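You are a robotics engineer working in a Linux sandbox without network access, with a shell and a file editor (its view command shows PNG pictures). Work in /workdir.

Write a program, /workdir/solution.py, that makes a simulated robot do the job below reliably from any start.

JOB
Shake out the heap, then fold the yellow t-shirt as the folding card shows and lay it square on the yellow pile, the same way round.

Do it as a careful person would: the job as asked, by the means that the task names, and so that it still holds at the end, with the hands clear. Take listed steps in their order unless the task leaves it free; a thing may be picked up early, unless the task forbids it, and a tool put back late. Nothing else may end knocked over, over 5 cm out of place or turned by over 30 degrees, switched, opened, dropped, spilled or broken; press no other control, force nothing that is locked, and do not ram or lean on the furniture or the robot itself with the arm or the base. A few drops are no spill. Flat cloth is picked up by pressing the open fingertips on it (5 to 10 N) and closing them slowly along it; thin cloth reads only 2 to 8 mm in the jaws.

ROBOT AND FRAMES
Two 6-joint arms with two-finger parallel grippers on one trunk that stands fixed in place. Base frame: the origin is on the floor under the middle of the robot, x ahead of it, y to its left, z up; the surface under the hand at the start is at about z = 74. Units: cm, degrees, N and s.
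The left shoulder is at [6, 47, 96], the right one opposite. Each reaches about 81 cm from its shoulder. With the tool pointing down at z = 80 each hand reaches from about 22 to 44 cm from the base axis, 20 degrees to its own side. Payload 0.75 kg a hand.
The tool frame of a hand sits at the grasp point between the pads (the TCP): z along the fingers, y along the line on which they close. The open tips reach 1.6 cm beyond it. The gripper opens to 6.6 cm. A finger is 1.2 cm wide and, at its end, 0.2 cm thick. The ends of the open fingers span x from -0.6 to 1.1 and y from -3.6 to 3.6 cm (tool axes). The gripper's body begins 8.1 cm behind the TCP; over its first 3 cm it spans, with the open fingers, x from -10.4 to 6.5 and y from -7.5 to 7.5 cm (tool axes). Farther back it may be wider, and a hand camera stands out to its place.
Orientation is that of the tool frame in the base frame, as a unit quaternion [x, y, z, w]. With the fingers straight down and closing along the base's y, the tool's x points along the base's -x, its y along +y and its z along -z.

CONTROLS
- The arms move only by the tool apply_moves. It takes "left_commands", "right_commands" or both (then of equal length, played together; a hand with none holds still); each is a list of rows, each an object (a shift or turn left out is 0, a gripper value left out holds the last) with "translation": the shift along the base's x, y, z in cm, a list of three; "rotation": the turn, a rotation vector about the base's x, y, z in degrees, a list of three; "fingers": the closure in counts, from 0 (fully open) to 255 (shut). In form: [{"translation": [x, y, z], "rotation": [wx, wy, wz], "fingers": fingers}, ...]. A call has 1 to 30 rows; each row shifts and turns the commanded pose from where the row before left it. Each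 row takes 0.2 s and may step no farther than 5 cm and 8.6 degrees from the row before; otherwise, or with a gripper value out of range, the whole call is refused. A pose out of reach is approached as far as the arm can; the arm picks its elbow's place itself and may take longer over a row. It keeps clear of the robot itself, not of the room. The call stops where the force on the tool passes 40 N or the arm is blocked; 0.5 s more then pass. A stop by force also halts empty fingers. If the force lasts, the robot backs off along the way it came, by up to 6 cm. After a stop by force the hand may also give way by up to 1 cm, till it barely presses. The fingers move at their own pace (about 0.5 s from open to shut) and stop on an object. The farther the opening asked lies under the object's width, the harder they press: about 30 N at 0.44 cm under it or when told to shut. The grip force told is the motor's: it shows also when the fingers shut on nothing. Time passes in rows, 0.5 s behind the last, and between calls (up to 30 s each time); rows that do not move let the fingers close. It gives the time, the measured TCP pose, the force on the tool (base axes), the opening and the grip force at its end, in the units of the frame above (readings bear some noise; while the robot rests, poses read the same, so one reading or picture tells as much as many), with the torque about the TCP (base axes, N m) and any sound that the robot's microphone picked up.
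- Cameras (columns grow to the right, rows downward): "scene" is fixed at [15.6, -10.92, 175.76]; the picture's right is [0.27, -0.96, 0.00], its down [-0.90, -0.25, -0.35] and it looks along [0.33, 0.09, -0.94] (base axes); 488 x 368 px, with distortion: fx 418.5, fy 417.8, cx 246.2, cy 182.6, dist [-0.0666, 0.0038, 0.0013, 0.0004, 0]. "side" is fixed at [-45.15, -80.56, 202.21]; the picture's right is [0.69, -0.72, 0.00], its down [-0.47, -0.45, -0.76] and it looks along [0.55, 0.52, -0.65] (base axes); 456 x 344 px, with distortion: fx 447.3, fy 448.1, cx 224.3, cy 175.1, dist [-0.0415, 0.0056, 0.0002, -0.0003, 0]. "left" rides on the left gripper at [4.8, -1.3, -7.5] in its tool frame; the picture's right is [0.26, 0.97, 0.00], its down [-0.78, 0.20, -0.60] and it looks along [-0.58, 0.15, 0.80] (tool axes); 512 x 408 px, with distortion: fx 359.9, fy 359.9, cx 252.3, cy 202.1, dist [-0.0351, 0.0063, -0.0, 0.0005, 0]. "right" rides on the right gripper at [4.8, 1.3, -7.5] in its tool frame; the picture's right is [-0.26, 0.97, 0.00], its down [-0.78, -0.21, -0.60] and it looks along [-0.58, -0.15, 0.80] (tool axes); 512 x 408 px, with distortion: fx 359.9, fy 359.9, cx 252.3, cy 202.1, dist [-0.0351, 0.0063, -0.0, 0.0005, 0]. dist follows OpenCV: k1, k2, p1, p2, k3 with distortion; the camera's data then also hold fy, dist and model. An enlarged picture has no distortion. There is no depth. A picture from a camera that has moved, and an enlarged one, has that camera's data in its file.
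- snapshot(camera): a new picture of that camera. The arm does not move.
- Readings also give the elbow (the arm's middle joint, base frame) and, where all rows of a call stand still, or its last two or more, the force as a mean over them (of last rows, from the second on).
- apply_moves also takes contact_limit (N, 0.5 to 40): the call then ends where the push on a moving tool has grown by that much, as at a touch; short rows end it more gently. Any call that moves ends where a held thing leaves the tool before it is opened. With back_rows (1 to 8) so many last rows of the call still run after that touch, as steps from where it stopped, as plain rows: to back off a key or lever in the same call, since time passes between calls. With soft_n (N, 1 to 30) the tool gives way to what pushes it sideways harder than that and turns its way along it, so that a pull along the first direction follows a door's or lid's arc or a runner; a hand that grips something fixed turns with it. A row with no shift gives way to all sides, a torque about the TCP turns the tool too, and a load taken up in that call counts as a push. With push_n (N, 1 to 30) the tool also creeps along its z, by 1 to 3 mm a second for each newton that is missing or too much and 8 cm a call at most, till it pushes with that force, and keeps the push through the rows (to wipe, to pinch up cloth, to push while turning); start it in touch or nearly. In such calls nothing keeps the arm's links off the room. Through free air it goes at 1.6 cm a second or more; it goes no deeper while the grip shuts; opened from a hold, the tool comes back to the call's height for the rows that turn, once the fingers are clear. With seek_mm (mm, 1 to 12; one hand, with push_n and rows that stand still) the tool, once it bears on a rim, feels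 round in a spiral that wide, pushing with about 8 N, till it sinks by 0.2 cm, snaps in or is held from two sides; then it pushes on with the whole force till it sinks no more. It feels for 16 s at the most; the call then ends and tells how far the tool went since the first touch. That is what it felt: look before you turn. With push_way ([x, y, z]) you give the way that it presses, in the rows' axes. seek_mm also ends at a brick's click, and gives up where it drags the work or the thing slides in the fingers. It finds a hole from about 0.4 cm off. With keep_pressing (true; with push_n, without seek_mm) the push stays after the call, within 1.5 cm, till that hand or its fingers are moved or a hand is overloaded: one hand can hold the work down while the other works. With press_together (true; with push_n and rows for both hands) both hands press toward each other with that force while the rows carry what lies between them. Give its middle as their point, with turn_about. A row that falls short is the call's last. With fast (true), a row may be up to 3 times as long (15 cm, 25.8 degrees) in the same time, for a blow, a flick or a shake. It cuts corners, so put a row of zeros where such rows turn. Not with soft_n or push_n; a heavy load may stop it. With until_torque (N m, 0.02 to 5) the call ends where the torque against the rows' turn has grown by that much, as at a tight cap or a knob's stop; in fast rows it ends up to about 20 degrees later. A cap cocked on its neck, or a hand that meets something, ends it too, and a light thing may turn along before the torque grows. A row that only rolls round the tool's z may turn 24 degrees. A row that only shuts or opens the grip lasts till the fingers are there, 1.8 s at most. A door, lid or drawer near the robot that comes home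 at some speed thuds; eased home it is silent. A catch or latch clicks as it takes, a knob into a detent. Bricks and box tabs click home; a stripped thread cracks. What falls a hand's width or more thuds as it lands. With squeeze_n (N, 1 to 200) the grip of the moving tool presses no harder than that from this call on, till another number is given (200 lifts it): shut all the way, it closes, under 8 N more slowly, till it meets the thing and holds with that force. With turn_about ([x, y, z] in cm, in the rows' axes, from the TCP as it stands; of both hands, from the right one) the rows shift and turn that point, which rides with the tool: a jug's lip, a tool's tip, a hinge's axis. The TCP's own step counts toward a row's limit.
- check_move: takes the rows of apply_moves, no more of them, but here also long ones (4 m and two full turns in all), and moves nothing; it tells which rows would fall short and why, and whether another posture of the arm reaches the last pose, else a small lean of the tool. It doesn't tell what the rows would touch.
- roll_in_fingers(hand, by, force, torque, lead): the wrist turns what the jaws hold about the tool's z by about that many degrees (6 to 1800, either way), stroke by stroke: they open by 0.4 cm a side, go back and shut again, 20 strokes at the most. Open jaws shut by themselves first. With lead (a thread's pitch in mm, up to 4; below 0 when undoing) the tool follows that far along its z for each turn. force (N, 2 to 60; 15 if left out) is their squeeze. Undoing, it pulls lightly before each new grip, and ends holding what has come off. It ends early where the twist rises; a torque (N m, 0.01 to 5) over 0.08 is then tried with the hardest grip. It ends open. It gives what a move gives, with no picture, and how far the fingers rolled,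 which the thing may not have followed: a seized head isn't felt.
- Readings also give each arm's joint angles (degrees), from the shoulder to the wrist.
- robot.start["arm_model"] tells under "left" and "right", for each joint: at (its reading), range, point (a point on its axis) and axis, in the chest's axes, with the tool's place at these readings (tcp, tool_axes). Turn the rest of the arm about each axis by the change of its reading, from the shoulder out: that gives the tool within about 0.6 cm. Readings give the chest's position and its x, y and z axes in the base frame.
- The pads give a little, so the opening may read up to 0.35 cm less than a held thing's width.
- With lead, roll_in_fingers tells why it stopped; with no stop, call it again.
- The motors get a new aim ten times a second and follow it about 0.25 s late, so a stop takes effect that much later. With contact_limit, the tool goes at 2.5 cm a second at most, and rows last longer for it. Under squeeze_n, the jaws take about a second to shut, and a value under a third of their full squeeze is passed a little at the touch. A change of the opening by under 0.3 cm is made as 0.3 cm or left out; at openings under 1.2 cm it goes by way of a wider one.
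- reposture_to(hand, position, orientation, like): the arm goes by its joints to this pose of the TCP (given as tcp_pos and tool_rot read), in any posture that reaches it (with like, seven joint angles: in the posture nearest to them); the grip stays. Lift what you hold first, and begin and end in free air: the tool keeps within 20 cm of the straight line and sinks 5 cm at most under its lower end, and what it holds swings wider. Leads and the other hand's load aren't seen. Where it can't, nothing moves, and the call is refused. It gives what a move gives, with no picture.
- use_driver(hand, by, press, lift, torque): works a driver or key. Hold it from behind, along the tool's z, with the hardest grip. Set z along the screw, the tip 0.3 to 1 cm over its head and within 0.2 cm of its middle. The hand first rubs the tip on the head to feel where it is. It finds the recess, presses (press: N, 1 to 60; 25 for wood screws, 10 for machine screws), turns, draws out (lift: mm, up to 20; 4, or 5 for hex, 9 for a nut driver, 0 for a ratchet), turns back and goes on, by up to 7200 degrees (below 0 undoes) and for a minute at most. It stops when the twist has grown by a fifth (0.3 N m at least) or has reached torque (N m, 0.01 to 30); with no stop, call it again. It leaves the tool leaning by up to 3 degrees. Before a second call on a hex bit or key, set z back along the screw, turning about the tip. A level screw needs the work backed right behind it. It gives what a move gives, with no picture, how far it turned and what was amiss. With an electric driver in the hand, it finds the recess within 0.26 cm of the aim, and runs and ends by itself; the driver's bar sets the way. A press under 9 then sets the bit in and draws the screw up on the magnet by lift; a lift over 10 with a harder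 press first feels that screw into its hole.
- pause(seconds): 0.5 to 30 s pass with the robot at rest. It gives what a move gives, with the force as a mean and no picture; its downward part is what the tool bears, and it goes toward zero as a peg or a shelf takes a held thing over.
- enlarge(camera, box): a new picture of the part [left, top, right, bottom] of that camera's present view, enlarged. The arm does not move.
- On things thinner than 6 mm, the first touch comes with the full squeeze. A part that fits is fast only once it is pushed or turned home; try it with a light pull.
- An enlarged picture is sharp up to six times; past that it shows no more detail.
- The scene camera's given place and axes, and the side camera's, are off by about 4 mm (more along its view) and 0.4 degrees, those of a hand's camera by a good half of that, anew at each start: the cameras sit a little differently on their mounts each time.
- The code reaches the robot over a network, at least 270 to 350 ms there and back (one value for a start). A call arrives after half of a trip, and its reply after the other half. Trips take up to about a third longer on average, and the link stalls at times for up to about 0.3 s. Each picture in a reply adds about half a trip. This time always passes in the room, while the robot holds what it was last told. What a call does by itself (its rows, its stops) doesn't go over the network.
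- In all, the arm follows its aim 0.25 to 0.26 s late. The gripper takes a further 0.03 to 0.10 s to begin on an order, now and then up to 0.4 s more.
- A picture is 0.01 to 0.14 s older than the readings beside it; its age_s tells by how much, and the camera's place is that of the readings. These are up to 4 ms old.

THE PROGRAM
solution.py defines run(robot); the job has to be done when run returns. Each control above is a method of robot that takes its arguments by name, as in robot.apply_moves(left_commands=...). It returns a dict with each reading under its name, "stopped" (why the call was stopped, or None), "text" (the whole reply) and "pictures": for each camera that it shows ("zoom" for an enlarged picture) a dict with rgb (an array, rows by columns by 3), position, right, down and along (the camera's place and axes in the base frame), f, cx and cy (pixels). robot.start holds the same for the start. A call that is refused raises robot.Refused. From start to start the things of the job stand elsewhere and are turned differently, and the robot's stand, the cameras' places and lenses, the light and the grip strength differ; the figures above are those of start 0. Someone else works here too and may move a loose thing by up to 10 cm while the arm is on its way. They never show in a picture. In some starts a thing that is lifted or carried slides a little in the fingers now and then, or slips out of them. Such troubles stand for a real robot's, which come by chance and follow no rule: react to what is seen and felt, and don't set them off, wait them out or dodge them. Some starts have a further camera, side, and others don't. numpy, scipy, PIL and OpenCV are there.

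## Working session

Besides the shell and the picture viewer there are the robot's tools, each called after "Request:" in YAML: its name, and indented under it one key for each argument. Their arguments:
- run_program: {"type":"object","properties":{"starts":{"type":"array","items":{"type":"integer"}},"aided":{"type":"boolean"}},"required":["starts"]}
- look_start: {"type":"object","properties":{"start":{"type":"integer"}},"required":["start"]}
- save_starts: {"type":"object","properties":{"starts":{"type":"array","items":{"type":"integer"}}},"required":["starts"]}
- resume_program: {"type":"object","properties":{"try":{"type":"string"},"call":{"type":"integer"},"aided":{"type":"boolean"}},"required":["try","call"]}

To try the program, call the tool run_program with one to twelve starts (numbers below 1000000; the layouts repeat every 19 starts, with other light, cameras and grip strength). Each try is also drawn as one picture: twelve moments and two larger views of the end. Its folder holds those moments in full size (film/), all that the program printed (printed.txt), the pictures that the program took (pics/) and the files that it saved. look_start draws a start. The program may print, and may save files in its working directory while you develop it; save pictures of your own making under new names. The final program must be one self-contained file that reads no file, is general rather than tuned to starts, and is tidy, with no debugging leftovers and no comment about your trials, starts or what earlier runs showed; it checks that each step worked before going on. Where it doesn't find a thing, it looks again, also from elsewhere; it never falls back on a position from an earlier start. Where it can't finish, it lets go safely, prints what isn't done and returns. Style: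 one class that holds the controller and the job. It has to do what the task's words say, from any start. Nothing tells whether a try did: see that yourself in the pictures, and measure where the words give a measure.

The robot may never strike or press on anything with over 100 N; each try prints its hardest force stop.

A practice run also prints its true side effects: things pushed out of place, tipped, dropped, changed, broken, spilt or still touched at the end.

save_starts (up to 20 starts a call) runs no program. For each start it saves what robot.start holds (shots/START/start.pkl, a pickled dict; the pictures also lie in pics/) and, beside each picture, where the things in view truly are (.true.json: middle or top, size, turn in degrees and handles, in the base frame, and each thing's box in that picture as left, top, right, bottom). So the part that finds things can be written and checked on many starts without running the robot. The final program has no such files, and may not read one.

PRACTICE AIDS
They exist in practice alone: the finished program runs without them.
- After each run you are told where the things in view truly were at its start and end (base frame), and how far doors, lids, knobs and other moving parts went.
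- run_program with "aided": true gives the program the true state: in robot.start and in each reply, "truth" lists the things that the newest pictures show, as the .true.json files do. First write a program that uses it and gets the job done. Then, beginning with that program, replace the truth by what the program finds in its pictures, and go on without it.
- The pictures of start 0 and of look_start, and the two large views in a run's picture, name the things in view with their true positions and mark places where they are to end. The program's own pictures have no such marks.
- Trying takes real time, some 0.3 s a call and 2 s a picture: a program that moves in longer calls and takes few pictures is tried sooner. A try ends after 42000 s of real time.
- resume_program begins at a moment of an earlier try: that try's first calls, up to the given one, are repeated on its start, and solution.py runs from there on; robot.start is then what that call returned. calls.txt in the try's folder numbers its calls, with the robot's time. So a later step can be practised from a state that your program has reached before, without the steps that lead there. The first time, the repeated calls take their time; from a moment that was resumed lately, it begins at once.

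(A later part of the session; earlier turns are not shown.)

View /workdir/tmp/a.png

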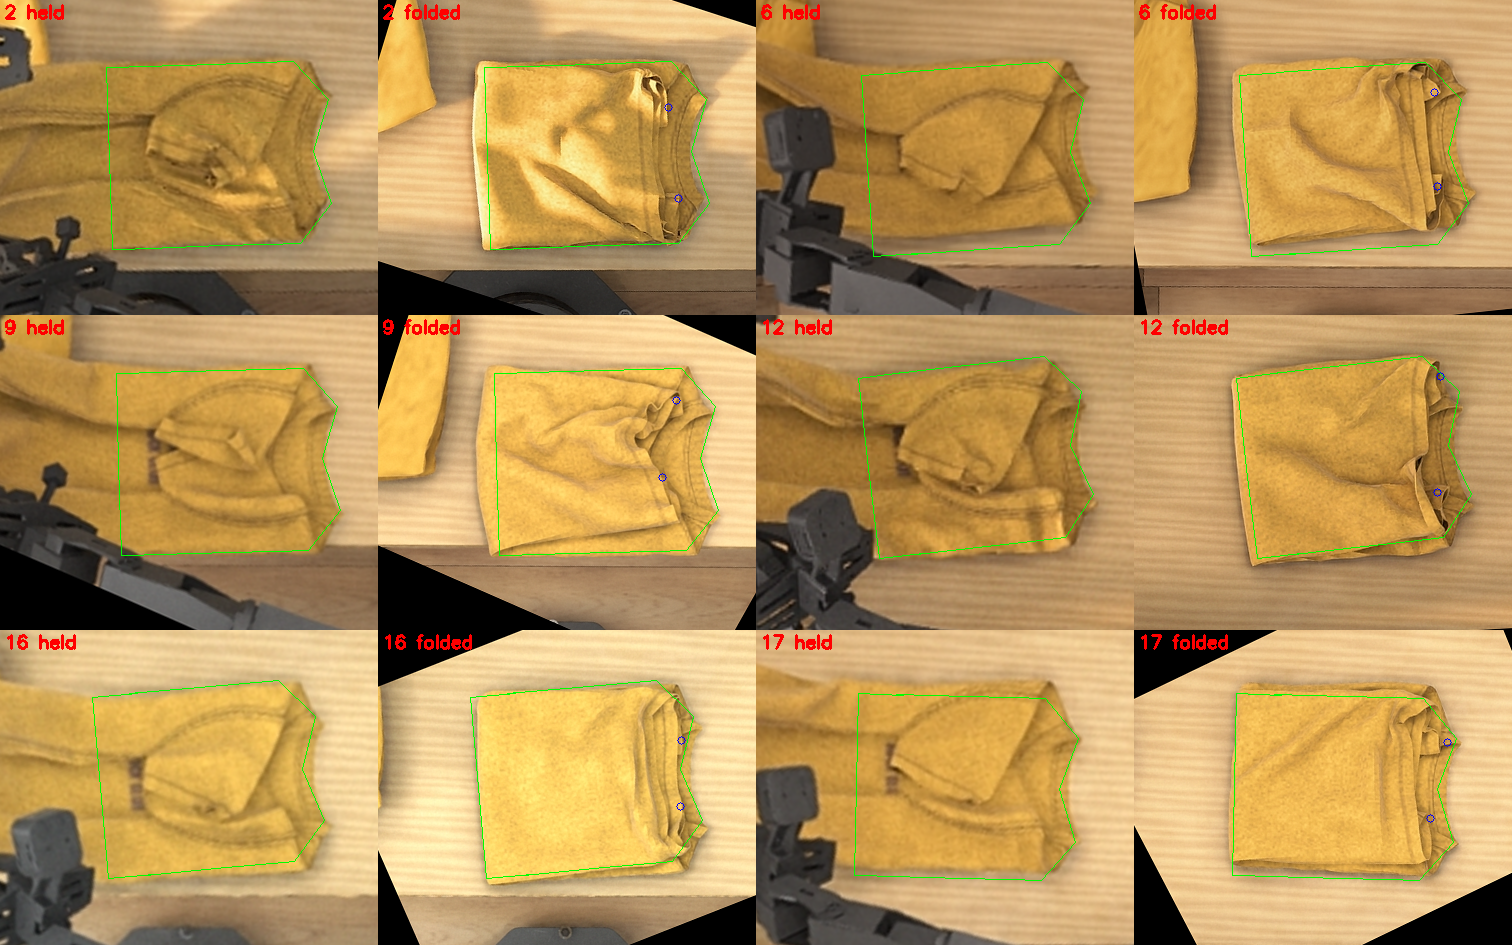

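```bash
cd /workdir; sed -n 1,420p src/b_job.py
```

```text
class ShirtFolder:
    """The controller and the job."""

    def __init__(self, robot):
        self.robot, self.state = robot, robot.start
        self.scene = robot.start['pictures']['scene']
        self.errors = np.zeros(len(ERROR_SIZES))
        self.aim, self.sent, self.held = {}, {}, set()
        self.view = self.shirt = self.rim = self.free = self.edge = self.right_limit = None
        self.frame = self.pile = None
        self.pile_top, self.pile_was = PILE_TOP, []
        for hand in HANDS:
            self.resync(hand)

    # ------------------------------------------------------------ moving

    def call(self, control, **arguments):
        reply = getattr(self.robot, control)(**arguments)
        if 'left_tcp_pos' in reply:
            self.state = reply
        return reply

    def reading(self, hand):
        rotation = Rotation.from_quat(self.state[hand + '_tool_rot'])
        direction = rotation.apply(UP)
        tip, lean = self.state[hand + '_tcp_pos'] + FINGERTIP * direction, lean_of(direction)
        twist = bearing((swing(lean).inv() * rotation).apply([-1, 0, 0]))
        return np.r_[tip, lean, outward(hand, tip) + wrap(twist - outward(hand, tip))]

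    def width(self, hand):
        return self.state[hand + '_gripper_width']

    def error(self, hand, pose):
        """What a pose that the motors read lacks, to be the pose that the scene camera sees."""
        direction = swing(pose[3:5]).apply(-UP)
        shift, turn = error_terms(hand, pose[:3], direction, self.scene['position'])
        turned = Rotation.from_rotvec(turn @ self.errors).apply(direction)
        return np.r_[shift @ self.errors, 0, lean_of(turned) - pose[3:5], 0]

    def where(self, hand):
        return self.reading(hand) + self.error(hand, self.reading(hand))

    def for_motors(self, hand, pose):
        return within_reach(hand, pose - self.error(hand, within_reach(hand, pose)))

    def resync(self, hand):
        self.sent[hand], self.aim[hand] = self.reading(hand), self.where(hand)

    def lag(self, hand):
        """How far the soft arm trails its command."""
        return np.r_[np.clip(self.sent[hand] - self.reading(hand), -2.2, 2.2)[:3], 0, 0, 0]

    def gap(self):
        return norm((self.where('left') - self.where('right'))[:3])

    def raised(self, hands, height):
        return {hand: self.aim[hand] + height * RISE for hand in hands}

    def carrying(self, hand, point, lean=(0, 0), twist=None):
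        """A pose at point, twisted as asked or as now, as far as that is easy on the wrist."""
        twist = self.aim[hand][5] if twist is None else twist
        return np.r_[point, lean, np.clip(twist, outward(hand, point) - 150, outward(hand, point) + 150)]

    def rows(self, leg, hands, speed):
        """Rows for one leg: it may name poses for hands, an opening and a least number of rows."""
        routes = {hand: np.vstack([self.aim[hand], leg.get(hand, self.aim[hand])]) for hand in hands}
        count = max(len(route) + int(norm(np.diff(route * (3, 3, 3, 1, 1, 1), axis=0)).sum() / 6)
                    for route in routes.values())
        paths = {hand: np.array([self.sent[hand]] + [self.for_motors(hand, pose) if hand in leg else self.sent[hand]
                                                     for pose in resampled(route, np.linspace(0, 1, count)[1:])])
                 for hand, route in routes.items()}
        steps = np.diff(list(paths.values()), axis=1)
        turns = (norm(steps[..., 3:5]) + abs(steps[..., 5])) / (21 if speed > PLAIN_SPEED else 7.5)
        effort = np.r_[0, np.cumsum(np.maximum(norm(steps[..., :3]) / speed, turns).max(0) + 1e-6)]
        marks = np.linspace(0, effort[-1], 1 + max(int(np.ceil(effort[-1])), leg.get('rows', 1)))
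        rows = {}
        for hand in hands:
            poses = resampled(paths[hand], marks, effort)
            turned = Rotation.concatenate([orientation(pose) for pose in poses])
            shifts = np.diff(poses[:, :3] - FINGERTIP * turned.apply(UP), axis=0)
            rotations = (turned[1:] * turned[:-1].inv()).as_rotvec(degrees=True)
            rows[hand] = [{'translation': shift.tolist(), 'rotation': rotation.tolist()}
                          for shift, rotation in zip(shifts, rotations)]
            if 'opening' in leg:
                opening = leg['opening'][hand] if isinstance(leg['opening'], dict) else leg['opening']
                rows[hand][0]['fingers'] = round(255 * (1 - opening / FULL_OPENING))
            self.aim[hand], self.sent[hand] = routes[hand][-1], poses[-1]
        return rows

    def move(self, *legs, speed=PLAIN_SPEED, **options):
        """Play legs one after another; speed is in cm a row. Raises if stopped or if a grip is lost."""
        hands = [hand for hand in HANDS if any(hand in leg for leg in legs)]
        parts = [self.rows(leg, hands, leg.get('speed', speed)) for leg in legs]
        rows = {hand + '_commands': [row for part in parts for row in part[hand]] for hand in hands}
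        if max(leg.get('speed', speed) for leg in legs) > PLAIN_SPEED:
            options['fast'] = True
        for first in range(0, len(rows[hands[0] + '_commands']), 30):
            self.call('apply_moves', **{name: some[first:first + 30] for name, some in rows.items()}, **options)
            if self.state['stopped']:
                break
        astray = [hand for hand in hands if norm((self.sent[hand] - self.reading(hand))[:3]) > 4.5]
        for hand in hands if self.state['stopped'] else astray:
            self.resync(hand)
        emptied = {hand for hand in self.held if self.width(hand) < 0.02}
        self.held -= emptied
        expect(not emptied, 'the shirt slipped from the fingers')
        expect(not self.state['stopped'], f"a move was stopped ({self.state['stopped']})")
        expect(not astray, 'a hand did not get where it was sent')

    def follow(self, stages, **options):
        """Take both hands through a list of poses for the two."""
        self.move({hand: [poses[hand] for poses in stages] for hand in HANDS}, **options)

    def park(self, *hands):
        hands = hands or HANDS
        self.move({hand: self.aim[hand] + max(88 - self.aim[hand][2], 0) * RISE for hand in hands},
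                  {hand: np.r_[PARKED[hand], 0, 0, outward(hand, PARKED[hand])] for hand in hands}, speed=12)

    def press(self, force, down, *legs):
        """Press the fingertips down from the given poses, and keep them pressed through the legs."""
        self.move(down, {'rows': 4}, *legs, push_n=force, push_way=[0, 0, -1], squeeze_n=60)
        for hand in down:
            self.sent[hand][2] = self.aim[hand][2] = self.reading(hand)[2] - 0.6

    def let_go(self, *hands):
        """Open the hands, draw them back along their fingers and take them out of the view."""
        self.held -= set(hands)
        back = {hand: self.aim[hand] + np.r_[swing(self.aim[hand][3:5]).apply(5.5 * UP), 0, 0, 0] for hand in hands}
        self.move({'opening': 3.2, 'rows': 2}, back, {hand: pose + 4 * RISE for hand, pose in back.items()}, speed=3)
        self.park(*hands)

    def smooth_and_let_go(self):
        """Open the fingers along the table, which undoes their pinch, and take the hands away."""
        self.held.clear()
        self.press(3, {hand: self.aim[hand] + self.lag(hand) - 0.5 * RISE for hand in HANDS}, {'opening': 4.5})
        self.let_go(*HANDS)

    def shake(self, *hands):
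        down, up = self.raised(hands, -12), self.raised(hands, 0)
        self.move(down, {}, up, {}, down, {}, up, {}, speed=14)

    # ------------------------------------------------------------ looking

    def snapshot(self, camera):
        return self.call('snapshot', camera=camera)['pictures'][camera]

    def look(self):
        """Find the pile, the shirt, and the part of the shirt's rim that shows against the table."""
        self.scene = self.snapshot('scene')
        self.view = view = top_view(self.scene)
        if 'left' not in self.held:
            pile = find_folded(top_view(self.scene, self.pile_top), self.pile)
            self.pile = self.pile if pile is None else pile
        cloth = cloth_in(view) & (GRID[..., 0] > ROBOT_FRONT)
        dark = view.green < 0.6 * ndimage.maximum_filter(view.green, 5 * PIXELS)
        hidden = grow(shrink(~cloth & (dark | ~view.wood), 0.4), 1.2)
        for z in (TABLE, self.pile_top) if self.pile is not None else ():
            camera = np.array(self.scene['position'])
            spots = camera[:2] + (GRID - camera[:2]) * (camera[2] - z) / (camera[2] - TABLE)
            cover = (abs(local(spots, self.pile)) < FOLDED_HALF + 0.8).all(-1)
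            cloth, hidden = cloth & ~cover, hidden | grow(cover, 0.6)
        self.shirt = grow(largest(shrink(cloth, 0.6)), 1.0) & cloth
        self.rim = GRID[border(self.shirt) & ~hidden]

    def find_shirt(self):
        for _ in range(3):
            self.look()
            if self.shirt.sum() > 100 * PIXELS ** 2:
                return
        raise RuntimeError('the shirt is not to be seen')

    def survey(self):
        """Find the pile and the free part of the table, and learn where the hands truly are."""
        self.park()
        self.find_shirt()
        if self.pile is None:
            raise RuntimeError('the yellow pile is not to be seen')
        self.edge, turn = find_front_edge(self.view)
        if abs(turn) > 15:
            raise RuntimeError('the table does not lie in reach of both hands')
        self.free = self.view.wood | self.view.yellow | self.view.purple
        self.right_limit = self.find_right_limit()
        self.calibrate()
        if not sample(self.view.seen, [(self.edge + 8, self.right_limit - 4), (50, self.right_limit - 4)]).all():
            for y in (-25, -40, -55):
                self.move({'right': np.r_[24, y, 102, -15, 0, 0], 'opening': 0}, {}, speed=10)
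                self.free |= self.view_from_hand('right').wood & ~shrink(self.view.seen, 1)
            self.right_limit = self.find_right_limit()
            self.park('right')

    def view_from_hand(self, hand):
        picture, pose = dict(self.snapshot(hand)), self.reading(hand)
        error = self.error(hand, pose)
        turn = orientation(pose + error) * orientation(pose).inv()
        picture['position'] = pose[:3] + error[:3] + turn.apply(picture['position'] - pose[:3])
        for axis in ('right', 'down', 'along'):
            picture[axis] = turn.apply(picture[axis])
        return top_view(picture)

    def obstacles(self):
        return GRID[grow(shrink(~self.free, 1.0), 1.0) & (GRID[..., 0] > self.edge + 4)]

    def find_right_limit(self):
        x, y = self.obstacles().T
        return y[(x < 54) & (y < min(-10, GRID[self.shirt][:, 1].min() - 2))].max(initial=-65)

    def far_limit(self, right, left):
        """Where the free table ends, ahead of the robot, between two values of y."""
        x, y = self.obstacles().T
        return x[(x > 52) & (y > right) & (y < left)].min(initial=90)

    def pile_side(self):
        return self.pile[1] - half_spans(self.pile)[1] - 0.7

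    def showing_poses(self, hand):
        """Varied poses in which the scene camera sees the fingertips from the side, over the table."""
        random, camera = np.random.default_rng(0), np.array(self.scene['position'])
        side = 1 if hand == 'left' else -1
        low, high = np.array([33, -15, 88]), np.array([min(52, self.far_limit(-20, 30) - 12), 32, 92])
        backdrop = shrink(ndimage.binary_fill_holes(self.free) & (GRID[..., 0] > self.edge), 3)
        for _ in range(6000):
            tip = random.uniform(low, high) * (1, side, 1)
            lean = random.uniform(15, 55) * heading(random.uniform(0, 360))
            pose = np.r_[tip, lean, outward(hand, tip) + random.uniform(-50, 50)]
            sight = orientation(pose).inv().apply(unit(camera - tip))
            if (abs(sight[1]) > 0.7 and -0.6 < sight[0] < 0.2 and arm_can(hand, tip, lean[None])[0]
                    and sample(backdrop, camera + (tip - camera) * (camera[2] - TABLE) / (camera[2] - tip[2])) > 0.5):
                yield pose

    def calibrate(self):
        """Fit the arms' errors to where the scene camera sees the fingertips."""
        terms, measured = [], []
        for hand in HANDS:
            wanted = len(measured) + 2 * 11
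            for pose in islice(self.showing_poses(hand), 25):
                self.move({hand: pose, 'opening': 0}, {}, speed=10)
                tip, rotation = self.reading(hand)[:3], orientation(self.reading(hand))
                pixels = project(self.scene, tip + 6 * np.array([(1, 0, 0), (-1, 0, 0), (0, 1, 0), (0, -1, 0)]))
                box = np.clip([pixels.min(0), pixels.max(0)], 0, self.scene['rgb'].shape[1::-1]).astype(int)
                picture = self.call('enlarge', camera='scene', box=box.ravel().tolist())['pictures']['zoom']
                seen = find_fingertips(picture, tip, rotation)
                if seen is not None:
                    terms.extend(error_terms(hand, tip, rotation.apply(UP), self.scene['position'])[0])
                    measured.extend(seen - tip[:2])
                if len(measured) == wanted:
                    break
            self.park(hand)
        if measured:
            self.errors = fit_errors(terms, measured)
        for hand in HANDS:
            self.aim[hand] = self.sent[hand] + self.error(hand, self.sent[hand])

    # ------------------------------------------------------------ gripping cloth

    def grip(self, hand, cost, pose, opening, sweep=(0, 0)):
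        return SimpleNamespace(cost=cost, pose=pose, bulk=bulk(hand, pose), opening=opening, sweep=np.r_[sweep, 0, 0, 0, 0])

    def corner_grips(self, hand, corner, deeper=0.0, opening=3.5):
        """Pinches near a corner, with both fingertips level on the cloth."""
        depth, leans = depth_in(self.shirt) - deeper, np.arange(-10, 47, 2.0)
        spots = GRID[(norm(GRID - corner) < 5.5 + 2 * deeper) & (depth >= 1.2) & (GRID[..., 0] > self.edge + 1.2)][::2]
        error = self.error(hand, within_reach(hand, np.r_[corner, TABLE, 0, 0, 0]))[:3]
        for turn in np.arange(-96, 101, 8.0):
            twist = outward(hand, corner) + turn
            jaw = heading(twist + 90) * opening / 2
            fit = spots[np.minimum(sample(depth, spots + jaw), sample(depth, spots - jaw)) >= 0.6]
            tips = np.column_stack([fit, np.full(len(fit), TABLE)])
            cost = norm(fit - corner)[:, None] + 0.02 * abs(leans) + 0.003 * abs(turn)
            cost[~arm_can(hand, tips[:, None] - error, leans[:, None] * heading(twist), 58.2)] = np.inf
            if np.isfinite(cost).any():
                spot, lean = np.unravel_index(cost.argmin(), cost.shape)
                pose = np.r_[tips[spot], leans[lean] * heading(twist), twist]
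                if off_deck(pose) > 1:
                    yield self.grip(hand, cost.min(), pose, opening)

    def edge_grips(self, hand, spot, outer, opening, tilt, leeway=(-30, 30), most_turn=115, sweeps=True):
        """Pinches in which one finger stays on a spot, while the other comes from the bearing outer.

        That one is lower by tilt, runs along the table and sweeps the cloth's edge up against the first.
        """
        tip, leans = at(spot, TABLE), np.arange(-26, 47, 2.0)
        true_tip = tip - self.error(hand, within_reach(hand, np.r_[tip, 0, 0, 0]))[:3]
        for turn in np.arange(-most_turn, most_turn + 1, 3.0):
            twist = outward(hand, spot) + turn
            askew = wrap(twist + 90 - outer, 180)
            way = heading(outer + askew)
            vectors = leans[:, None] * heading(twist) - tilt * way
            cost = (leans / 30) ** 2 + 0.001 * abs(turn) + (askew / 25) ** 2
            possible = np.flatnonzero(arm_can(hand, true_tip, vectors, 58.2) & (leeway[0] <= askew <= leeway[1])
                                      & arm_can(hand, true_tip + at(way * opening / 2, 0), vectors, 58.4))
            for index in possible[cost[possible].argsort()][::3]:
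                pose = np.r_[tip, vectors[index], twist]
                if min(off_deck(pose), off_deck(pose + np.r_[way * opening / 2, 0, 0, 0, 0])) > 1:
                    yield self.grip(hand, cost[index], pose, opening, way * sweeps)

    def choose(self, options):
        """The best of the free hands' grips that keep the arms apart, or None."""
        hands = [hand for hand in options if hand not in self.held]
        holding = [bulk(hand, self.aim[hand]) for hand in self.held]
        for grips in sorted(product(*(options[hand] for hand in hands)), key=lambda some: sum(grip.cost for grip in some)):
            arms = holding + [grip.bulk for grip in grips]
            if len(arms) < 2 or clearance(*arms) > 0.5:
                return dict(zip(hands, grips))
        return None

    def pinch(self, grips, force, thickness):
        """Press the open fingertips on the cloth and close them along it."""
        def above(height):
            return {hand: grip.pose + grip.opening / 2 * grip.sweep + height * RISE for hand, grip in grips.items()}

        def stroke(share):
            return {'opening': {hand: max(grip.opening * (1 - share), 1.3) * (share < 1) for hand, grip in grips.items()},
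                    **{hand: down[hand] - (min(share + 0.2, 1) * grip.opening / 2 + 0.08 * force) * grip.sweep
                       for hand, grip in grips.items()}}

        self.move({**above(12), 'opening': {hand: grip.opening for hand, grip in grips.items()}, 'speed': 12}, {},
                  {**above(1.8 + thickness), 'speed': 3.5})
        down = {hand: self.aim[hand] + self.lag(hand) - 1.4 * RISE for hand in grips}
        shares = (0.2, 0.45, 0.7, 1) if any(grip.sweep.any() for grip in grips.values()) else ()
        self.press(force, down, *map(stroke, shares), {'opening': 0})

    def take(self, options, force=7, thickness=0.3, least=0.15):
        """Pinch the cloth till the fingers read the least width; after a miss, look again and reach further in."""
        for deeper in (0, 0.4, 0.8, 1.2):
            grips = self.choose(options(deeper))
            expect(grips, 'a part of the shirt is out of reach')
            self.pinch(grips, force, thickness)
            self.held |= {hand for hand in grips if least < self.width(hand) < 2.2}
            missed = [hand for hand in grips if hand not in self.held]
            if not missed:
                return
            self.let_go(*missed)
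            self.find_shirt()
        raise RuntimeError('the fingers did not catch the cloth')

    def take_corner(self, hand, direction=None):
        """Take the corner that lies furthest in a direction, or else the one that sticks out most."""
        def options(deeper):
            corner = loose_corner(self.shirt) if direction is None else furthest(GRID[self.shirt], direction)
            return {hand: self.corner_grips(hand, corner, deeper)}

        self.take(options, force=6)

    # ------------------------------------------------------------ shaking out

    def shake_out(self):
        """Go from corner to corner until the hands hold one side of the shirt, and spread it out by that."""
        self.take_loose_corner()
        for _ in range(3):
            self.hang_and_trail()
            self.take_corner('left', (-0.2, 1))
            self.hang_and_drape()
            span = GRID[self.shirt][:, 1].min(), self.where('left')[1]
            self.take_corner('right', heading(35))
            holds_one_side = self.where('right')[1] > np.average(span, weights=(0.55, 0.45))
            if holds_one_side:
                self.spread_out()
                return
            self.move({'left': self.carrying('left', at(self.aim['left'][:2] + (6, 0), TABLE + 2))})
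            self.let_go('left')
        raise RuntimeError('the shirt did not come to lie open')

    def take_loose_corner(self):
        """Take a corner of the heap with the right hand; the left one fetches it if it is too far for that."""
        self.find_shirt()
        corner = loose_corner(self.shirt)
        if any(norm(grip.pose[:2] - corner) < 3.3 for grip in self.corner_grips('right', corner)):
            self.take_corner('right')
            return
        self.take_corner('left')
        self.lay_aside()
        self.find_shirt()
        self.take_corner('right', (0, 1))

    def lay_aside(self):
        """Lay what is held on the free part of the table, with the held part to the left, and let go."""
        hands, x = sorted(self.held), max(38, self.edge + 12)
        places = {'left': -6, 'right': -24} if len(hands) == 2 else {hands[0]: -14}

        def over(z, onward=0):
            return {hand: self.carrying(hand, (x, places[hand] + onward, z)) for hand in hands}

        self.move({**self.raised(hands, 8), 'speed': 4}, over(115, 19), over(115), over(94),
                  {**over(TABLE + 2, min(self.pile_side() - 5, 3) - max(places.values())), 'speed': 4}, speed=7)
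        self.let_go(*hands)

    def hang_and_trail(self):
        """Shake the shirt by one corner, then trail it over the table so that its lowest corner lies free."""
        x, first = max(40, self.edge + 14), min(self.pile_side() - 4, 10)
        last = max(first - 50, self.right_limit + 3)
        self.move({**self.raised(['right'], 8), 'speed': 4}, {'right': self.carrying('right', (41, -15, 142))}, speed=10)
        self.shake('right')
        self.move({'right': self.carrying('right', (x, first, 132)), 'speed': 7}, {},
                  {'right': self.carrying('right', (x, first, 125))},
                  {'right': self.carrying('right', (x, last, TABLE + 65 - first + last))})
        self.find_shirt()

    def hang_and_drape(self):
        """Shake the shirt by two opposite corners and drape it so that a third lies free."""
        gap = np.clip(self.gap() + 6, 30, 49.5)
        y = min(self.pile_side() - 3, max(8, self.right_limit + 55))

        def both(x, z, slack=0):
            return {'left': self.carrying('left', (x, y, z)), 'right': self.carrying('right', (x, y - gap + slack, z))}

        self.move({**self.raised(['left'], 6), 'speed': 3}, both(44, 100), both(46, 124), speed=8)
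        self.shake(*HANDS)
        self.move(both(min(62, self.far_limit(y - gap + 10, y + 5) - 4), 109), both(self.edge + 4, 90),
                  both(self.edge + 3, TABLE + 3, 2))
        self.let_go('right')
        self.find_shirt()

    def hem_place(self):
        """The y of the hem when the flat shirt lies between the things on the table, its collar to the right."""
        return max(self.right_limit + 48.5, min(self.pile_side() - 6, 6))

    def middle_place(self):
        """The x of the shirt's middle line while it is folded."""
```

```bash
cd /workdir; sed -n 420,800p src/b_job.py
```

```text
        """The x of the shirt's middle line while it is folded."""
        return max(38.3, self.edge + 11.3)

    def unrolling(self, ends, way, gap, drag, rest, lift=0.0, back=0.0):
        """The hands' poses while they lay the shirt down along way, with rest still to go to their ends."""
        points = {}
        for hand in HANDS:
            hanging = max(rest + way @ (ends[hand] - ends['right']), 0)
            points[hand] = at(ends[hand] - way * (hanging + drag * min(rest / 22, 1) - back), TABLE + 1.7 + hanging + lift)
        left, right = points['left'], points['right']
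        left[0] = min(left[0], 61, self.far_limit(ends['left'][1] - 14, ends['left'][1] + 4) - 3)
        right += max(ROBOT_FRONT + 1.5 - right[0], 0) * np.array([1, 0, 1.5])
        left, right = (within_reach(hand, np.r_[points[hand], 0, 0, 0])[:3] for hand in HANDS)
        right[1] = left[1] - np.sqrt(max(gap ** 2 - (right - left)[0] ** 2 - (right - left)[2] ** 2, 400))
        return {'left': self.carrying('left', left), 'right': self.carrying('right', right)}

    def spread_out(self):
        """Shake the shirt by a sleeve and a hem corner, and unroll it on the table toward the robot."""
        y = self.hem_place()
        in_reach = SHOULDER['right'][0] + np.sqrt(max(72.5 ** 2 - (y - 1 - SHOULDER['right'][1]) ** 2, 0)) - 8.5
        x = max(self.edge + 13, min(40, in_reach, self.far_limit(y - 8, y + 4) - 22))
        self.frame = np.array([x, y + HEM_CORNER[1], -90.0])
        ends = {'left': place((-13.5, -33), self.frame), 'right': place((-23, 0), self.frame)}
        stage = partial(self.unrolling, ends, heading(175), 32, 6)
        hanging = stage(49, 13, 24)
        hanging['left'] = self.carrying('left', hanging['left'][:3], twist=hanging['left'][5] - 110)
        self.move({**self.raised(HANDS, 5), 'speed': 3}, hanging, speed=7)
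        self.shake(*HANDS)
        self.move(stage(49, 5), {'rows': 2}, speed=4)
        self.follow([stage(rest) for rest in np.linspace(49, 0, 25)], speed=4)
        self.let_go(*HANDS)
        self.find_shirt()

    # ------------------------------------------------------------ measuring the shirt in its frame

    def own_cloth(self):
        return local(GRID[self.shirt], self.frame)

    def far_corners(self):
        """The far corner of the hem and the tip of the far sleeve."""
        own = self.own_cloth()
        expect(own[:, 1].min() < -20, 'the shirt does not lie open')
        return furthest(own[own[:, 1] < -15], (1, -1)), furthest(own, (1, 0.1))

    def side_at(self, side, low, high):
        """Where the cloth ends on one side of the middle line, between two places along it."""
        own = self.own_cloth()
        return side * np.median([(side * own[abs(own[:, 1] - v) < 0.3, 0]).max(initial=0)
                                 for v in np.linspace(low, high, 9)])

    def middle_at(self, low, high):
        return (self.side_at(1, low, high) + self.side_at(-1, low, high)) / 2

    def end_at(self, end, u):
        """Where the cloth ends toward its collar (1) or its hem (-1), so far beside the middle line."""
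        own = self.own_cloth()
        return end * (end * own[abs(own[:, 0] - u) < 0.5, 1]).max(initial=0)

    def ends(self):
        places = np.linspace(-7, 7, 15)
        return np.median([self.end_at(-1, u) for u in places]), np.percentile([self.end_at(1, u) for u in places], 85)

    def side_line(self, side):
        """How far from the middle line a folded side runs at the hem and at the sleeve, and how ragged it is."""
        u, v = local(self.rim, self.frame).T
        beside = (side * u > 6) & (v > -31) & (v < 6)
        expect(np.ptp(np.r_[v[beside], -12]) > 10, 'a side of the shirt is not to be seen')
        slope, at_sleeve = siegelslopes(side * u[beside], v[beside])
        ragged = np.percentile(abs(side * u[beside] - at_sleeve - slope * v[beside]), 95)
        return np.array([at_sleeve - 33 * slope, at_sleeve]), ragged

    # ------------------------------------------------------------ folding

    def lay_face_down(self):
        """Turn the shirt over until it lies flat and face down. Its near side folds in as it comes down."""
        for _ in range(8):
            self.turn_over()
            if self.lies_ready():
                return
        raise RuntimeError('the shirt did not come to lie flat')

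    def far_side_spots(self):
        """Points of the rim on the hem and on the far shoulder, on a line along the shirt."""
        (corner, tip), own = self.far_corners(), local(GRID[border(self.shirt)], self.frame)
        ring = own[abs(norm(own - corner) - 4.4) < 0.3]
        sleeve = self.rim[norm(local(self.rim, self.frame) - tip) < 19]
        expect(len(ring) and len(sleeve) > 50 and self.shirt.sum() > 750 * PIXELS ** 2, 'the shirt does not lie open')
        frame, misfit = register(sleeve, traced(OUTLINE), np.r_[place(tip - SLEEVE_TIP, self.frame), self.frame[2]])
        shoulder = self.rim[norm(self.rim - place(MID_SHOULDER, frame)).argmin()]
        hem = place(furthest(ring, (-1, -1)), self.frame)
        expect(norm(tip - SLEEVE_TIP) < 14 and abs(frame[2] - self.frame[2]) < 30 and np.median(misfit) < 1.2
               and 28 < norm(hem - shoulder) < 50, 'the shirt does not lie open')
        return np.array([hem, shoulder])

    def far_side_grips(self, deeper):
        spots = self.far_side_spots()
        ways = unit(normals(self.shirt, spots) + (unit(spots[0] - spots[1]), unit(spots[1] - spots[0])))
        return {hand: self.edge_grips(hand, spot - (inside + deeper) * way, bearing(way), opening + deeper, 5, sweeps=self.SWEEPS)
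                for hand, spot, way, inside, opening in zip(HANDS, spots, ways, self.INSIDE, self.OPENINGS)}

    SWEEPS, INSIDE, OPENINGS, TAUT, FLIP_DRAG = True, (2.3, 2.0), (3.8, 3.6), 41.4, 4

    def turn_over(self):
        """Lift the far side by its hem and its shoulder, and unroll the shirt toward the robot.

        The sleeve and the side that hang beyond the hands come to lie on top.
        """
        self.take(self.far_side_grips)
        self.frame = np.array([self.middle_place(), self.hem_place() + HEM_CORNER[1], -90.0])
        ends = {'left': place((-7.5, -32.5), self.frame), 'right': place((-7.5, 8), self.frame)}
        gap = np.clip(self.TAUT, self.gap() - 0.3, self.gap() + 4)
        stage = partial(self.unrolling, ends, heading(180), gap, self.FLIP_DRAG)
        self.move({**self.raised(HANDS, 5), 'speed': 3}, stage(38.5, 4), {'rows': 2}, speed=6)
        self.follow([stage(rest) for rest in np.linspace(38.5, 0, 25)], speed=4)
        self.note('down')
        self.smooth_and_let_go()
        self.find_shirt()

    def lies_ready(self):
        """Whether the shirt lies face down, flat, and with its near side in; if so, fit the frame to it."""
        frame = self.frame
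        for _ in range(2):
            u, v = local(self.rim, frame).T
            frame, _ = register(self.rim[(u > -6) & ((u < 15) | (v < -10))], traced(OUTLINE), frame)
        own = local(self.rim, frame)
        misfit = cKDTree(traced(OUTLINE)).query(own[own[:, 0] > -6])[0]
        self.misfit = np.percentile(misfit, [50, 80, 90, 95, 100]), frame
        if ((self.view.purple & self.shirt).sum() > 8 * PIXELS ** 2 or np.percentile(misfit, 92) > self.MISFIT
                or abs(frame[2] - self.frame[2]) > 10):
            return False
        self.frame = frame
        line, ragged = self.side_line(-1)
        return abs(line - FOLDED_HALF[0]).max() < 2 and ragged < 1.3

    MISFIT = 1.6

    def far_corner_grips(self, deeper):
        corner, tip = self.far_corners()
        side = self.side_at(1, corner[1] + 1, corner[1] + 2)
        spots = (side - 2.2 - deeper, self.end_at(-1, side - 1.5) + 1.8 + deeper / 2), tip - (2.5 + deeper, 0.3)
        return {hand: self.edge_grips(hand, place(spot, self.frame), self.frame[2] + outer, 3.6 + deeper, tilt)
                for hand, spot, outer, tilt in zip(HANDS, spots, (90, 95), (3, 0))}

    def folded_over(self, hand, line, slack, z, lean):
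        """A hand's pose mirrored in a line along the shirt, and leaning further as the cloth turns over."""
        pose, across = self.aim[hand], axes(self.frame[2])[0]
        u, v = local(self.where(hand), self.frame)
        return self.carrying(hand, at(place((2 * line - u + slack, v), self.frame), TABLE + z),
                             pose[3:5] + (lean - 2 * pose[3:5] @ across) * across,
                             pose[5] - 2 * wrap(pose[5] - self.frame[2], 180))

    def fold_far_side(self):
        """Fold the far side and its sleeve in; the hands stop short and go the rest by what the camera sees."""
        lines = np.clip(2 * FOLDED_HALF[0] - self.side_line(-1)[0], 8.5, 12)
        self.take(self.far_corner_grips)
        self.move({'left': arc(self.aim['left'], self.folded_over('left', lines[0], 0.5, 2.5, 25), 4),
                   'right': arc(self.aim['right'], self.folded_over('right', lines[1], 3.5, 4.5, 41), 7)}, speed=3)
        self.find_shirt()
        further = np.clip(1.8 * (self.side_line(1)[0] - lines), -1, (3, 6))[:, None] * axes(self.frame[2])[0]
        self.move({hand: self.aim[hand] - np.r_[shift, 0, 0, 0, 0] for hand, shift in zip(HANDS, further)}, speed=2)
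        self.let_go(*HANDS)
        self.find_shirt()
        line, ragged = self.side_line(1)
        expect(abs(line - lines).max() < 2 and ragged < 1.5, 'the far side did not fold along its line')

    def fold_hem(self):
        """Draw the strip by its hem to where both hands reach its collar, and fold the hem up to that."""
        rim = self.rim[local(self.rim, self.frame)[:, 1] > -4]
        collar_end = local(rim, self.frame), normals(self.shirt, rim) @ axes(self.frame[2]).T
        middle, hem_middle = self.middle_at(-2, 7), self.middle_at(-33, -28)
        shoulders = (self.end_at(1, middle - 8.6) + self.end_at(1, middle + 8.6)) / 2
        places = {hand: self.side_at(side, -33, -28) - 2.1 * side for hand, side in zip(HANDS, (1, -1))}
        spots = {hand: np.array([u, self.end_at(-1, u) + 2.6]) for hand, u in places.items()}
        self.take(lambda deeper: {hand: self.edge_grips(hand, place(spot + (0, deeper), self.frame), self.frame[2] + 180,
                                                        4 + deeper, 7, (-20, 60)) for hand, spot in spots.items()},
                  thickness=0.8, least=0.25)
        needed = (self.middle_place(), -11.5) - place((middle, shoulders), self.frame)
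        height = self.draw_strip(needed)
        self.frame = match(self.view, *collar_end, self.frame + np.r_[needed, 0])

        def carried(hand, short, z, turned):
            point, twist = place((places[hand] - hem_middle + middle, shoulders - 4.8 - short), self.frame), self.aim[hand][5]
            return self.carrying(hand, at(point, TABLE + z), (0, -10) if hand == 'left' else (5, 30),
                                 twist - 2 * turned * wrap(twist + 90 - self.frame[2], 180))

        path = resampled([(20, min(height, 19), 0.4), (14, 17, 0.5), (8, 13, 0.7), (3, 8, 0.9), (0, 4, 1)], np.linspace(0, 1, 9))
        self.follow([kept_apart({hand: carried(hand, *stage) for hand in HANDS}) for stage in path], speed=3)
        self.let_go(*HANDS)
        self.find_shirt()
        fold, collar = self.ends()
        width = self.side_at(1, fold + 3, collar - 4) - self.side_at(-1, fold + 3, collar - 4)
        expect(abs((width, collar - fold) - 2 * FOLDED_HALF).max() < 2.3, 'the hem did not fold to the right size')

    def draw_strip(self, needed):
        """Raise the hem and carry it along so that the collar end slides as needed. Returns the hem's height."""
        out = 1.4 * needed[0]
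        x, y = self.aim['right'][:2] + (out, 0) - SHOULDER['right'][:2]
        along = min(np.sqrt(74.5 ** 2 - x ** 2) - y, needed[1] - 3)
        height = np.clip(14 + (needed[1] - along - 3) / 0.85, 14, 23)
        self.follow([{hand: self.aim[hand] + np.r_[share * np.array([out, along, height]), 0, 0, 0] for hand in HANDS}
                     for share in ((0.5, 0.2, 0.4), (1, 1, 1))], speed=3)
        self.find_shirt()
        return height

    # ------------------------------------------------------------ stacking

    def pusher(self, way, length, turn, overhang):
        """The hand and the poses that push the pile by a side, or None.

        overhang is how far the fingers' face may lean over the pile.
        """
        side = round(wrap(way - self.pile[2]) / 90) % 2
        lever = -130 * np.radians(turn) / length
        if abs(lever) > FOLDED_HALF[side] - 4.5:
            return None
        spots = []
        for share, gap in ((0, 3), (0, 0.6), (0.33, 0.6), (0.67, 0.6), (1, 0.6), (1, 3)):
            middle, now = after_push(self.pile, way, share * length, share * turn)[:2], way + share * turn
            spots.append(np.r_[middle - (FOLDED_HALF[1 - side] + gap) * heading(now) + lever * heading(now + 90), now])
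        if heading(way)[0] < -0.7 and spots[0][0] + 4 > self.far_limit(spots[0][1] - 5, spots[0][1] + 5):
            return None
        for tilt in range(-12, overhang + 1, 4):
            for hand, (facing, lean) in product(HANDS, ((180, tilt), (0, 30 - tilt))):
                turns = [wrap(now + facing - outward(hand, (x, y))) for x, y, now in spots]
                poses = [np.r_[x, y, TABLE + 1.1, lean * heading(now + facing), outward(hand, (x, y)) + turned]
                         for (x, y, now), turned in zip(spots, turns)]
                if max(np.abs(turns)) < 160 and all(arm_can(hand, pose[:3], pose[None, 3:5], 58.0)[0] and off_deck(pose) > 0.5
                                                    for pose in poses):
                    return hand, poses
        return None

    def slide_pile(self, shortfall, enough, overhang=24, keep_left_of=-np.inf):
        """Push the pile until the shortfall of its frame is small enough. Returns whether it is."""
        for _ in range(6):
            if shortfall(self.pile) <= enough:
                return True
            options = []
            for push in product(self.pile[2] + np.arange(0, 360, 90), np.arange(2, 26, 1.5), np.arange(-36, 37, 4)):
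                end = after_push(self.pile, *push)
                low = end[:2] - half_spans(end)
                if low[0] > self.edge - 2.5 and low[1] > keep_left_of and shortfall(end) < shortfall(self.pile) - 0.5:
                    options.append((shortfall(end) + 0.04 * push[1] + 0.06 * abs(push[2]), push))
            plans = ((push, self.pusher(*push, overhang)) for _, push in sorted(options))
            push, plan = next((item for item in plans if item[1]), (None, None))
            if plan is None:
                break
            hand, poses = plan
            self.pile_was.append(self.pile)
            self.move({hand: poses[0] + 14 * RISE, 'opening': FULL_OPENING, 'speed': 10}, {}, {hand: poses[0] + RISE})
            sag = self.lag(hand) * RISE
            self.move({hand: poses[0] + sag}, {hand: [pose + sag for pose in poses[1:-1]], 'speed': 1.3},
                      {hand: poses[-1] + sag})
            self.park(hand)
            self.pile = after_push(self.pile, *push)
            self.look()
        return shortfall(self.pile) <= enough

    def make_room(self):
        """Push the pile aside if it lies where the hem is to be folded."""
        self.slide_pile(lambda pile: max(13.5 - pile[1] + half_spans(pile)[1], 0), 1.5)

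    def fetch_pile(self):
        """Push the pile to where the right hand, too, can lay its corner of the shirt on it."""
        def shortfall(pile):
            beyond = norm(place((-9.2, 6.7), pile) - SHOULDER['right'][:2]) - 72.5
            return max(beyond, 0) + 0.1 * max(abs(wrap(pile[2] - 8)) - 11, 0)

        self.slide_pile(shortfall, 1.2, keep_left_of=GRID[self.shirt][:, 1].max() + 0.7)
        expect(shortfall(self.pile) < 4, 'the pile is out of reach of the right hand')

    def take_collar_end(self):
        """Pinch all layers at the two corners beside the collar. Returns what the packet is like."""
        fold, collar = self.ends()
        middle = self.middle_at(fold + 3, collar - 6) - 0.25
        shoulders = (self.end_at(1, middle - 8) + self.end_at(1, middle + 8)) / 2
        near, far = (self.side_at(side, collar - 9, collar - 3) for side in (-1, 1))
        corners = {'left': (near + 3.3, -38, 11), 'right': (far - 3.2, 45, 8)}
        self.take(lambda deeper: {hand: self.edge_grips(hand, place((u, shoulders - 4.8 - deeper / 2), self.frame),
                                                        self.frame[2] + outer, 6.4, tilt, (-12, 12), 66)
                                  for hand, (u, outer, tilt) in corners.items()}, force=10, thickness=2, least=self.WHOLE)
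        frame = np.r_[place((middle, fold), self.frame), self.frame[2]]
        grips = {hand: np.r_[self.where(hand)[:3], self.aim[hand][3:]] for hand in HANDS}
        return SimpleNamespace(frame=frame, grips=grips, length=collar - fold, half_width=(far - near) / 2,
                               hang=np.mean([local(grip, frame)[1] for grip in grips.values()]))

    WHOLE, WIDER, LAND, ONWARD = 0.45, -0.8, 0.1, 0.0

    def holding(self, packet, frame, v, z, hung, pitch=0.0):
        """The hands' poses over a frame that lies on the packet's fold and faces as its collar first did.

        As the packet comes to hang, they draw its top edge straight; with pitch they tip that edge over.
        """
        poses, across, turned = {}, axes(frame[2])[0], frame[2] - packet.frame[2]
        for (hand, grip), inward in zip(packet.grips.items(), (1, -1)):
            lean = grip[3:5] @ axes(packet.frame[2]).T @ axes(frame[2])
            ridge = heading(grip[5] + turned) * np.sign(inward * heading(grip[5] + turned) @ across)
            slant = abs(wrap(grip[5] + 90 - packet.frame[2], 180)) + lean @ ridge
            lying = np.r_[place((local(grip, packet.frame)[0], v), frame), z, lean, grip[5] + turned]
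            tip = place((-inward * (packet.half_width + self.WIDER), v), frame)
            twist = max(frame[2] + 90 + inward * pitch, outward(hand, tip) - 165)
            poses[hand] = lying + hung * (np.r_[tip, z, inward * slant * across, twist] - lying)
        return kept_apart(poses)

    def levelled(self, poses):
        """Poses that make up for the arms' sag, but not for the pull of the cloth between the hands."""
        return {hand: pose + self.lag(hand) * (1, 0, 1, 0, 0, 0) for hand, pose in poses.items()}

    def stack(self):
        """Lift the packet by its collar end, swing it round, and lay it down backward on the pile."""
        packet = self.take_collar_end()
        hang, first = packet.hang, packet.frame
        last = np.r_[place((0, self.LAND - packet.length / 2), self.pile), first[2] + wrap(self.pile[2] + 270 - first[2]) - 90]
        high, lifted = PILE_TOP + hang + 4, np.r_[place((0, hang / 2), first), first[2]]
        rising = [(hang - 1, TABLE + 6, 0), (0.7 * hang, TABLE + 0.75 * hang, 0.15), (hang / 2, TABLE + hang + 2, 0.3),
                  (hang / 2, high, 0.3)]
        self.follow([self.holding(packet, first, *stage) for stage in rising]
                    + [self.holding(packet, lifted + share * (last - lifted), 0, high, 0.3 + 0.7 * share)
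                       for share in np.linspace(0.1, 1, 10)], speed=3.5)
        self.note('hang')
        path = resampled([(0, hang + 1.5), (0.5, hang - 0.5), (0.5 * hang, 0.75 * hang), (0.8 * hang, 0.45 * hang),
                          (hang + self.ONWARD, 4)], np.linspace(0, 1, 9))
        laying = [self.holding(packet, last, -v, PILE_TOP + z, 1, pitch) for (v, z), pitch in zip(path, np.linspace(0, 50, 9))]
        self.follow([self.levelled(self.holding(packet, last, 0, high + 1, 1)), self.holding(packet, last, 0, high - 1.5, 1)],
                    speed=2)
        for stages in (laying[:1], laying[1:5], laying[5:]):
            self.follow([self.levelled(poses) for poses in stages], speed=3)
        self.note('laid')
        self.let_go(*HANDS)
        self.pile_top = PILE_TOP + 2.5

    def note(self, tag):
        pass

    def return_pile(self):
        """Push the pile back the way it came. Returns whether it is in its place."""
        places = self.pile_was[::-1]
        for goal in places:
            self.slide_pile(partial(pile_distance, goal), 2.2 if goal is places[-1] else 3.5, 0)
        self.pile_was = []
        return not places or pile_distance(places[-1], self.pile) < 4.5

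    # ------------------------------------------------------------ the job

    def give_up_grip(self):
        """Lay down whatever is held, and take the hands away."""
        with suppress(RuntimeError):
            if self.held:
                self.lay_aside()
        self.let_go(*HANDS)

    def run(self):
        self.survey()
        for _ in range(4):
            try:
                self.shake_out()
                self.lay_face_down()
                self.fold_far_side()
                self.make_room()
                self.fold_hem()
                self.fetch_pile()
                self.stack()
                self.return_pile()
                return
            except RuntimeError as trouble:
                print(f'Starting again: {trouble}.')
                self.give_up_grip()
                self.return_pile()
```

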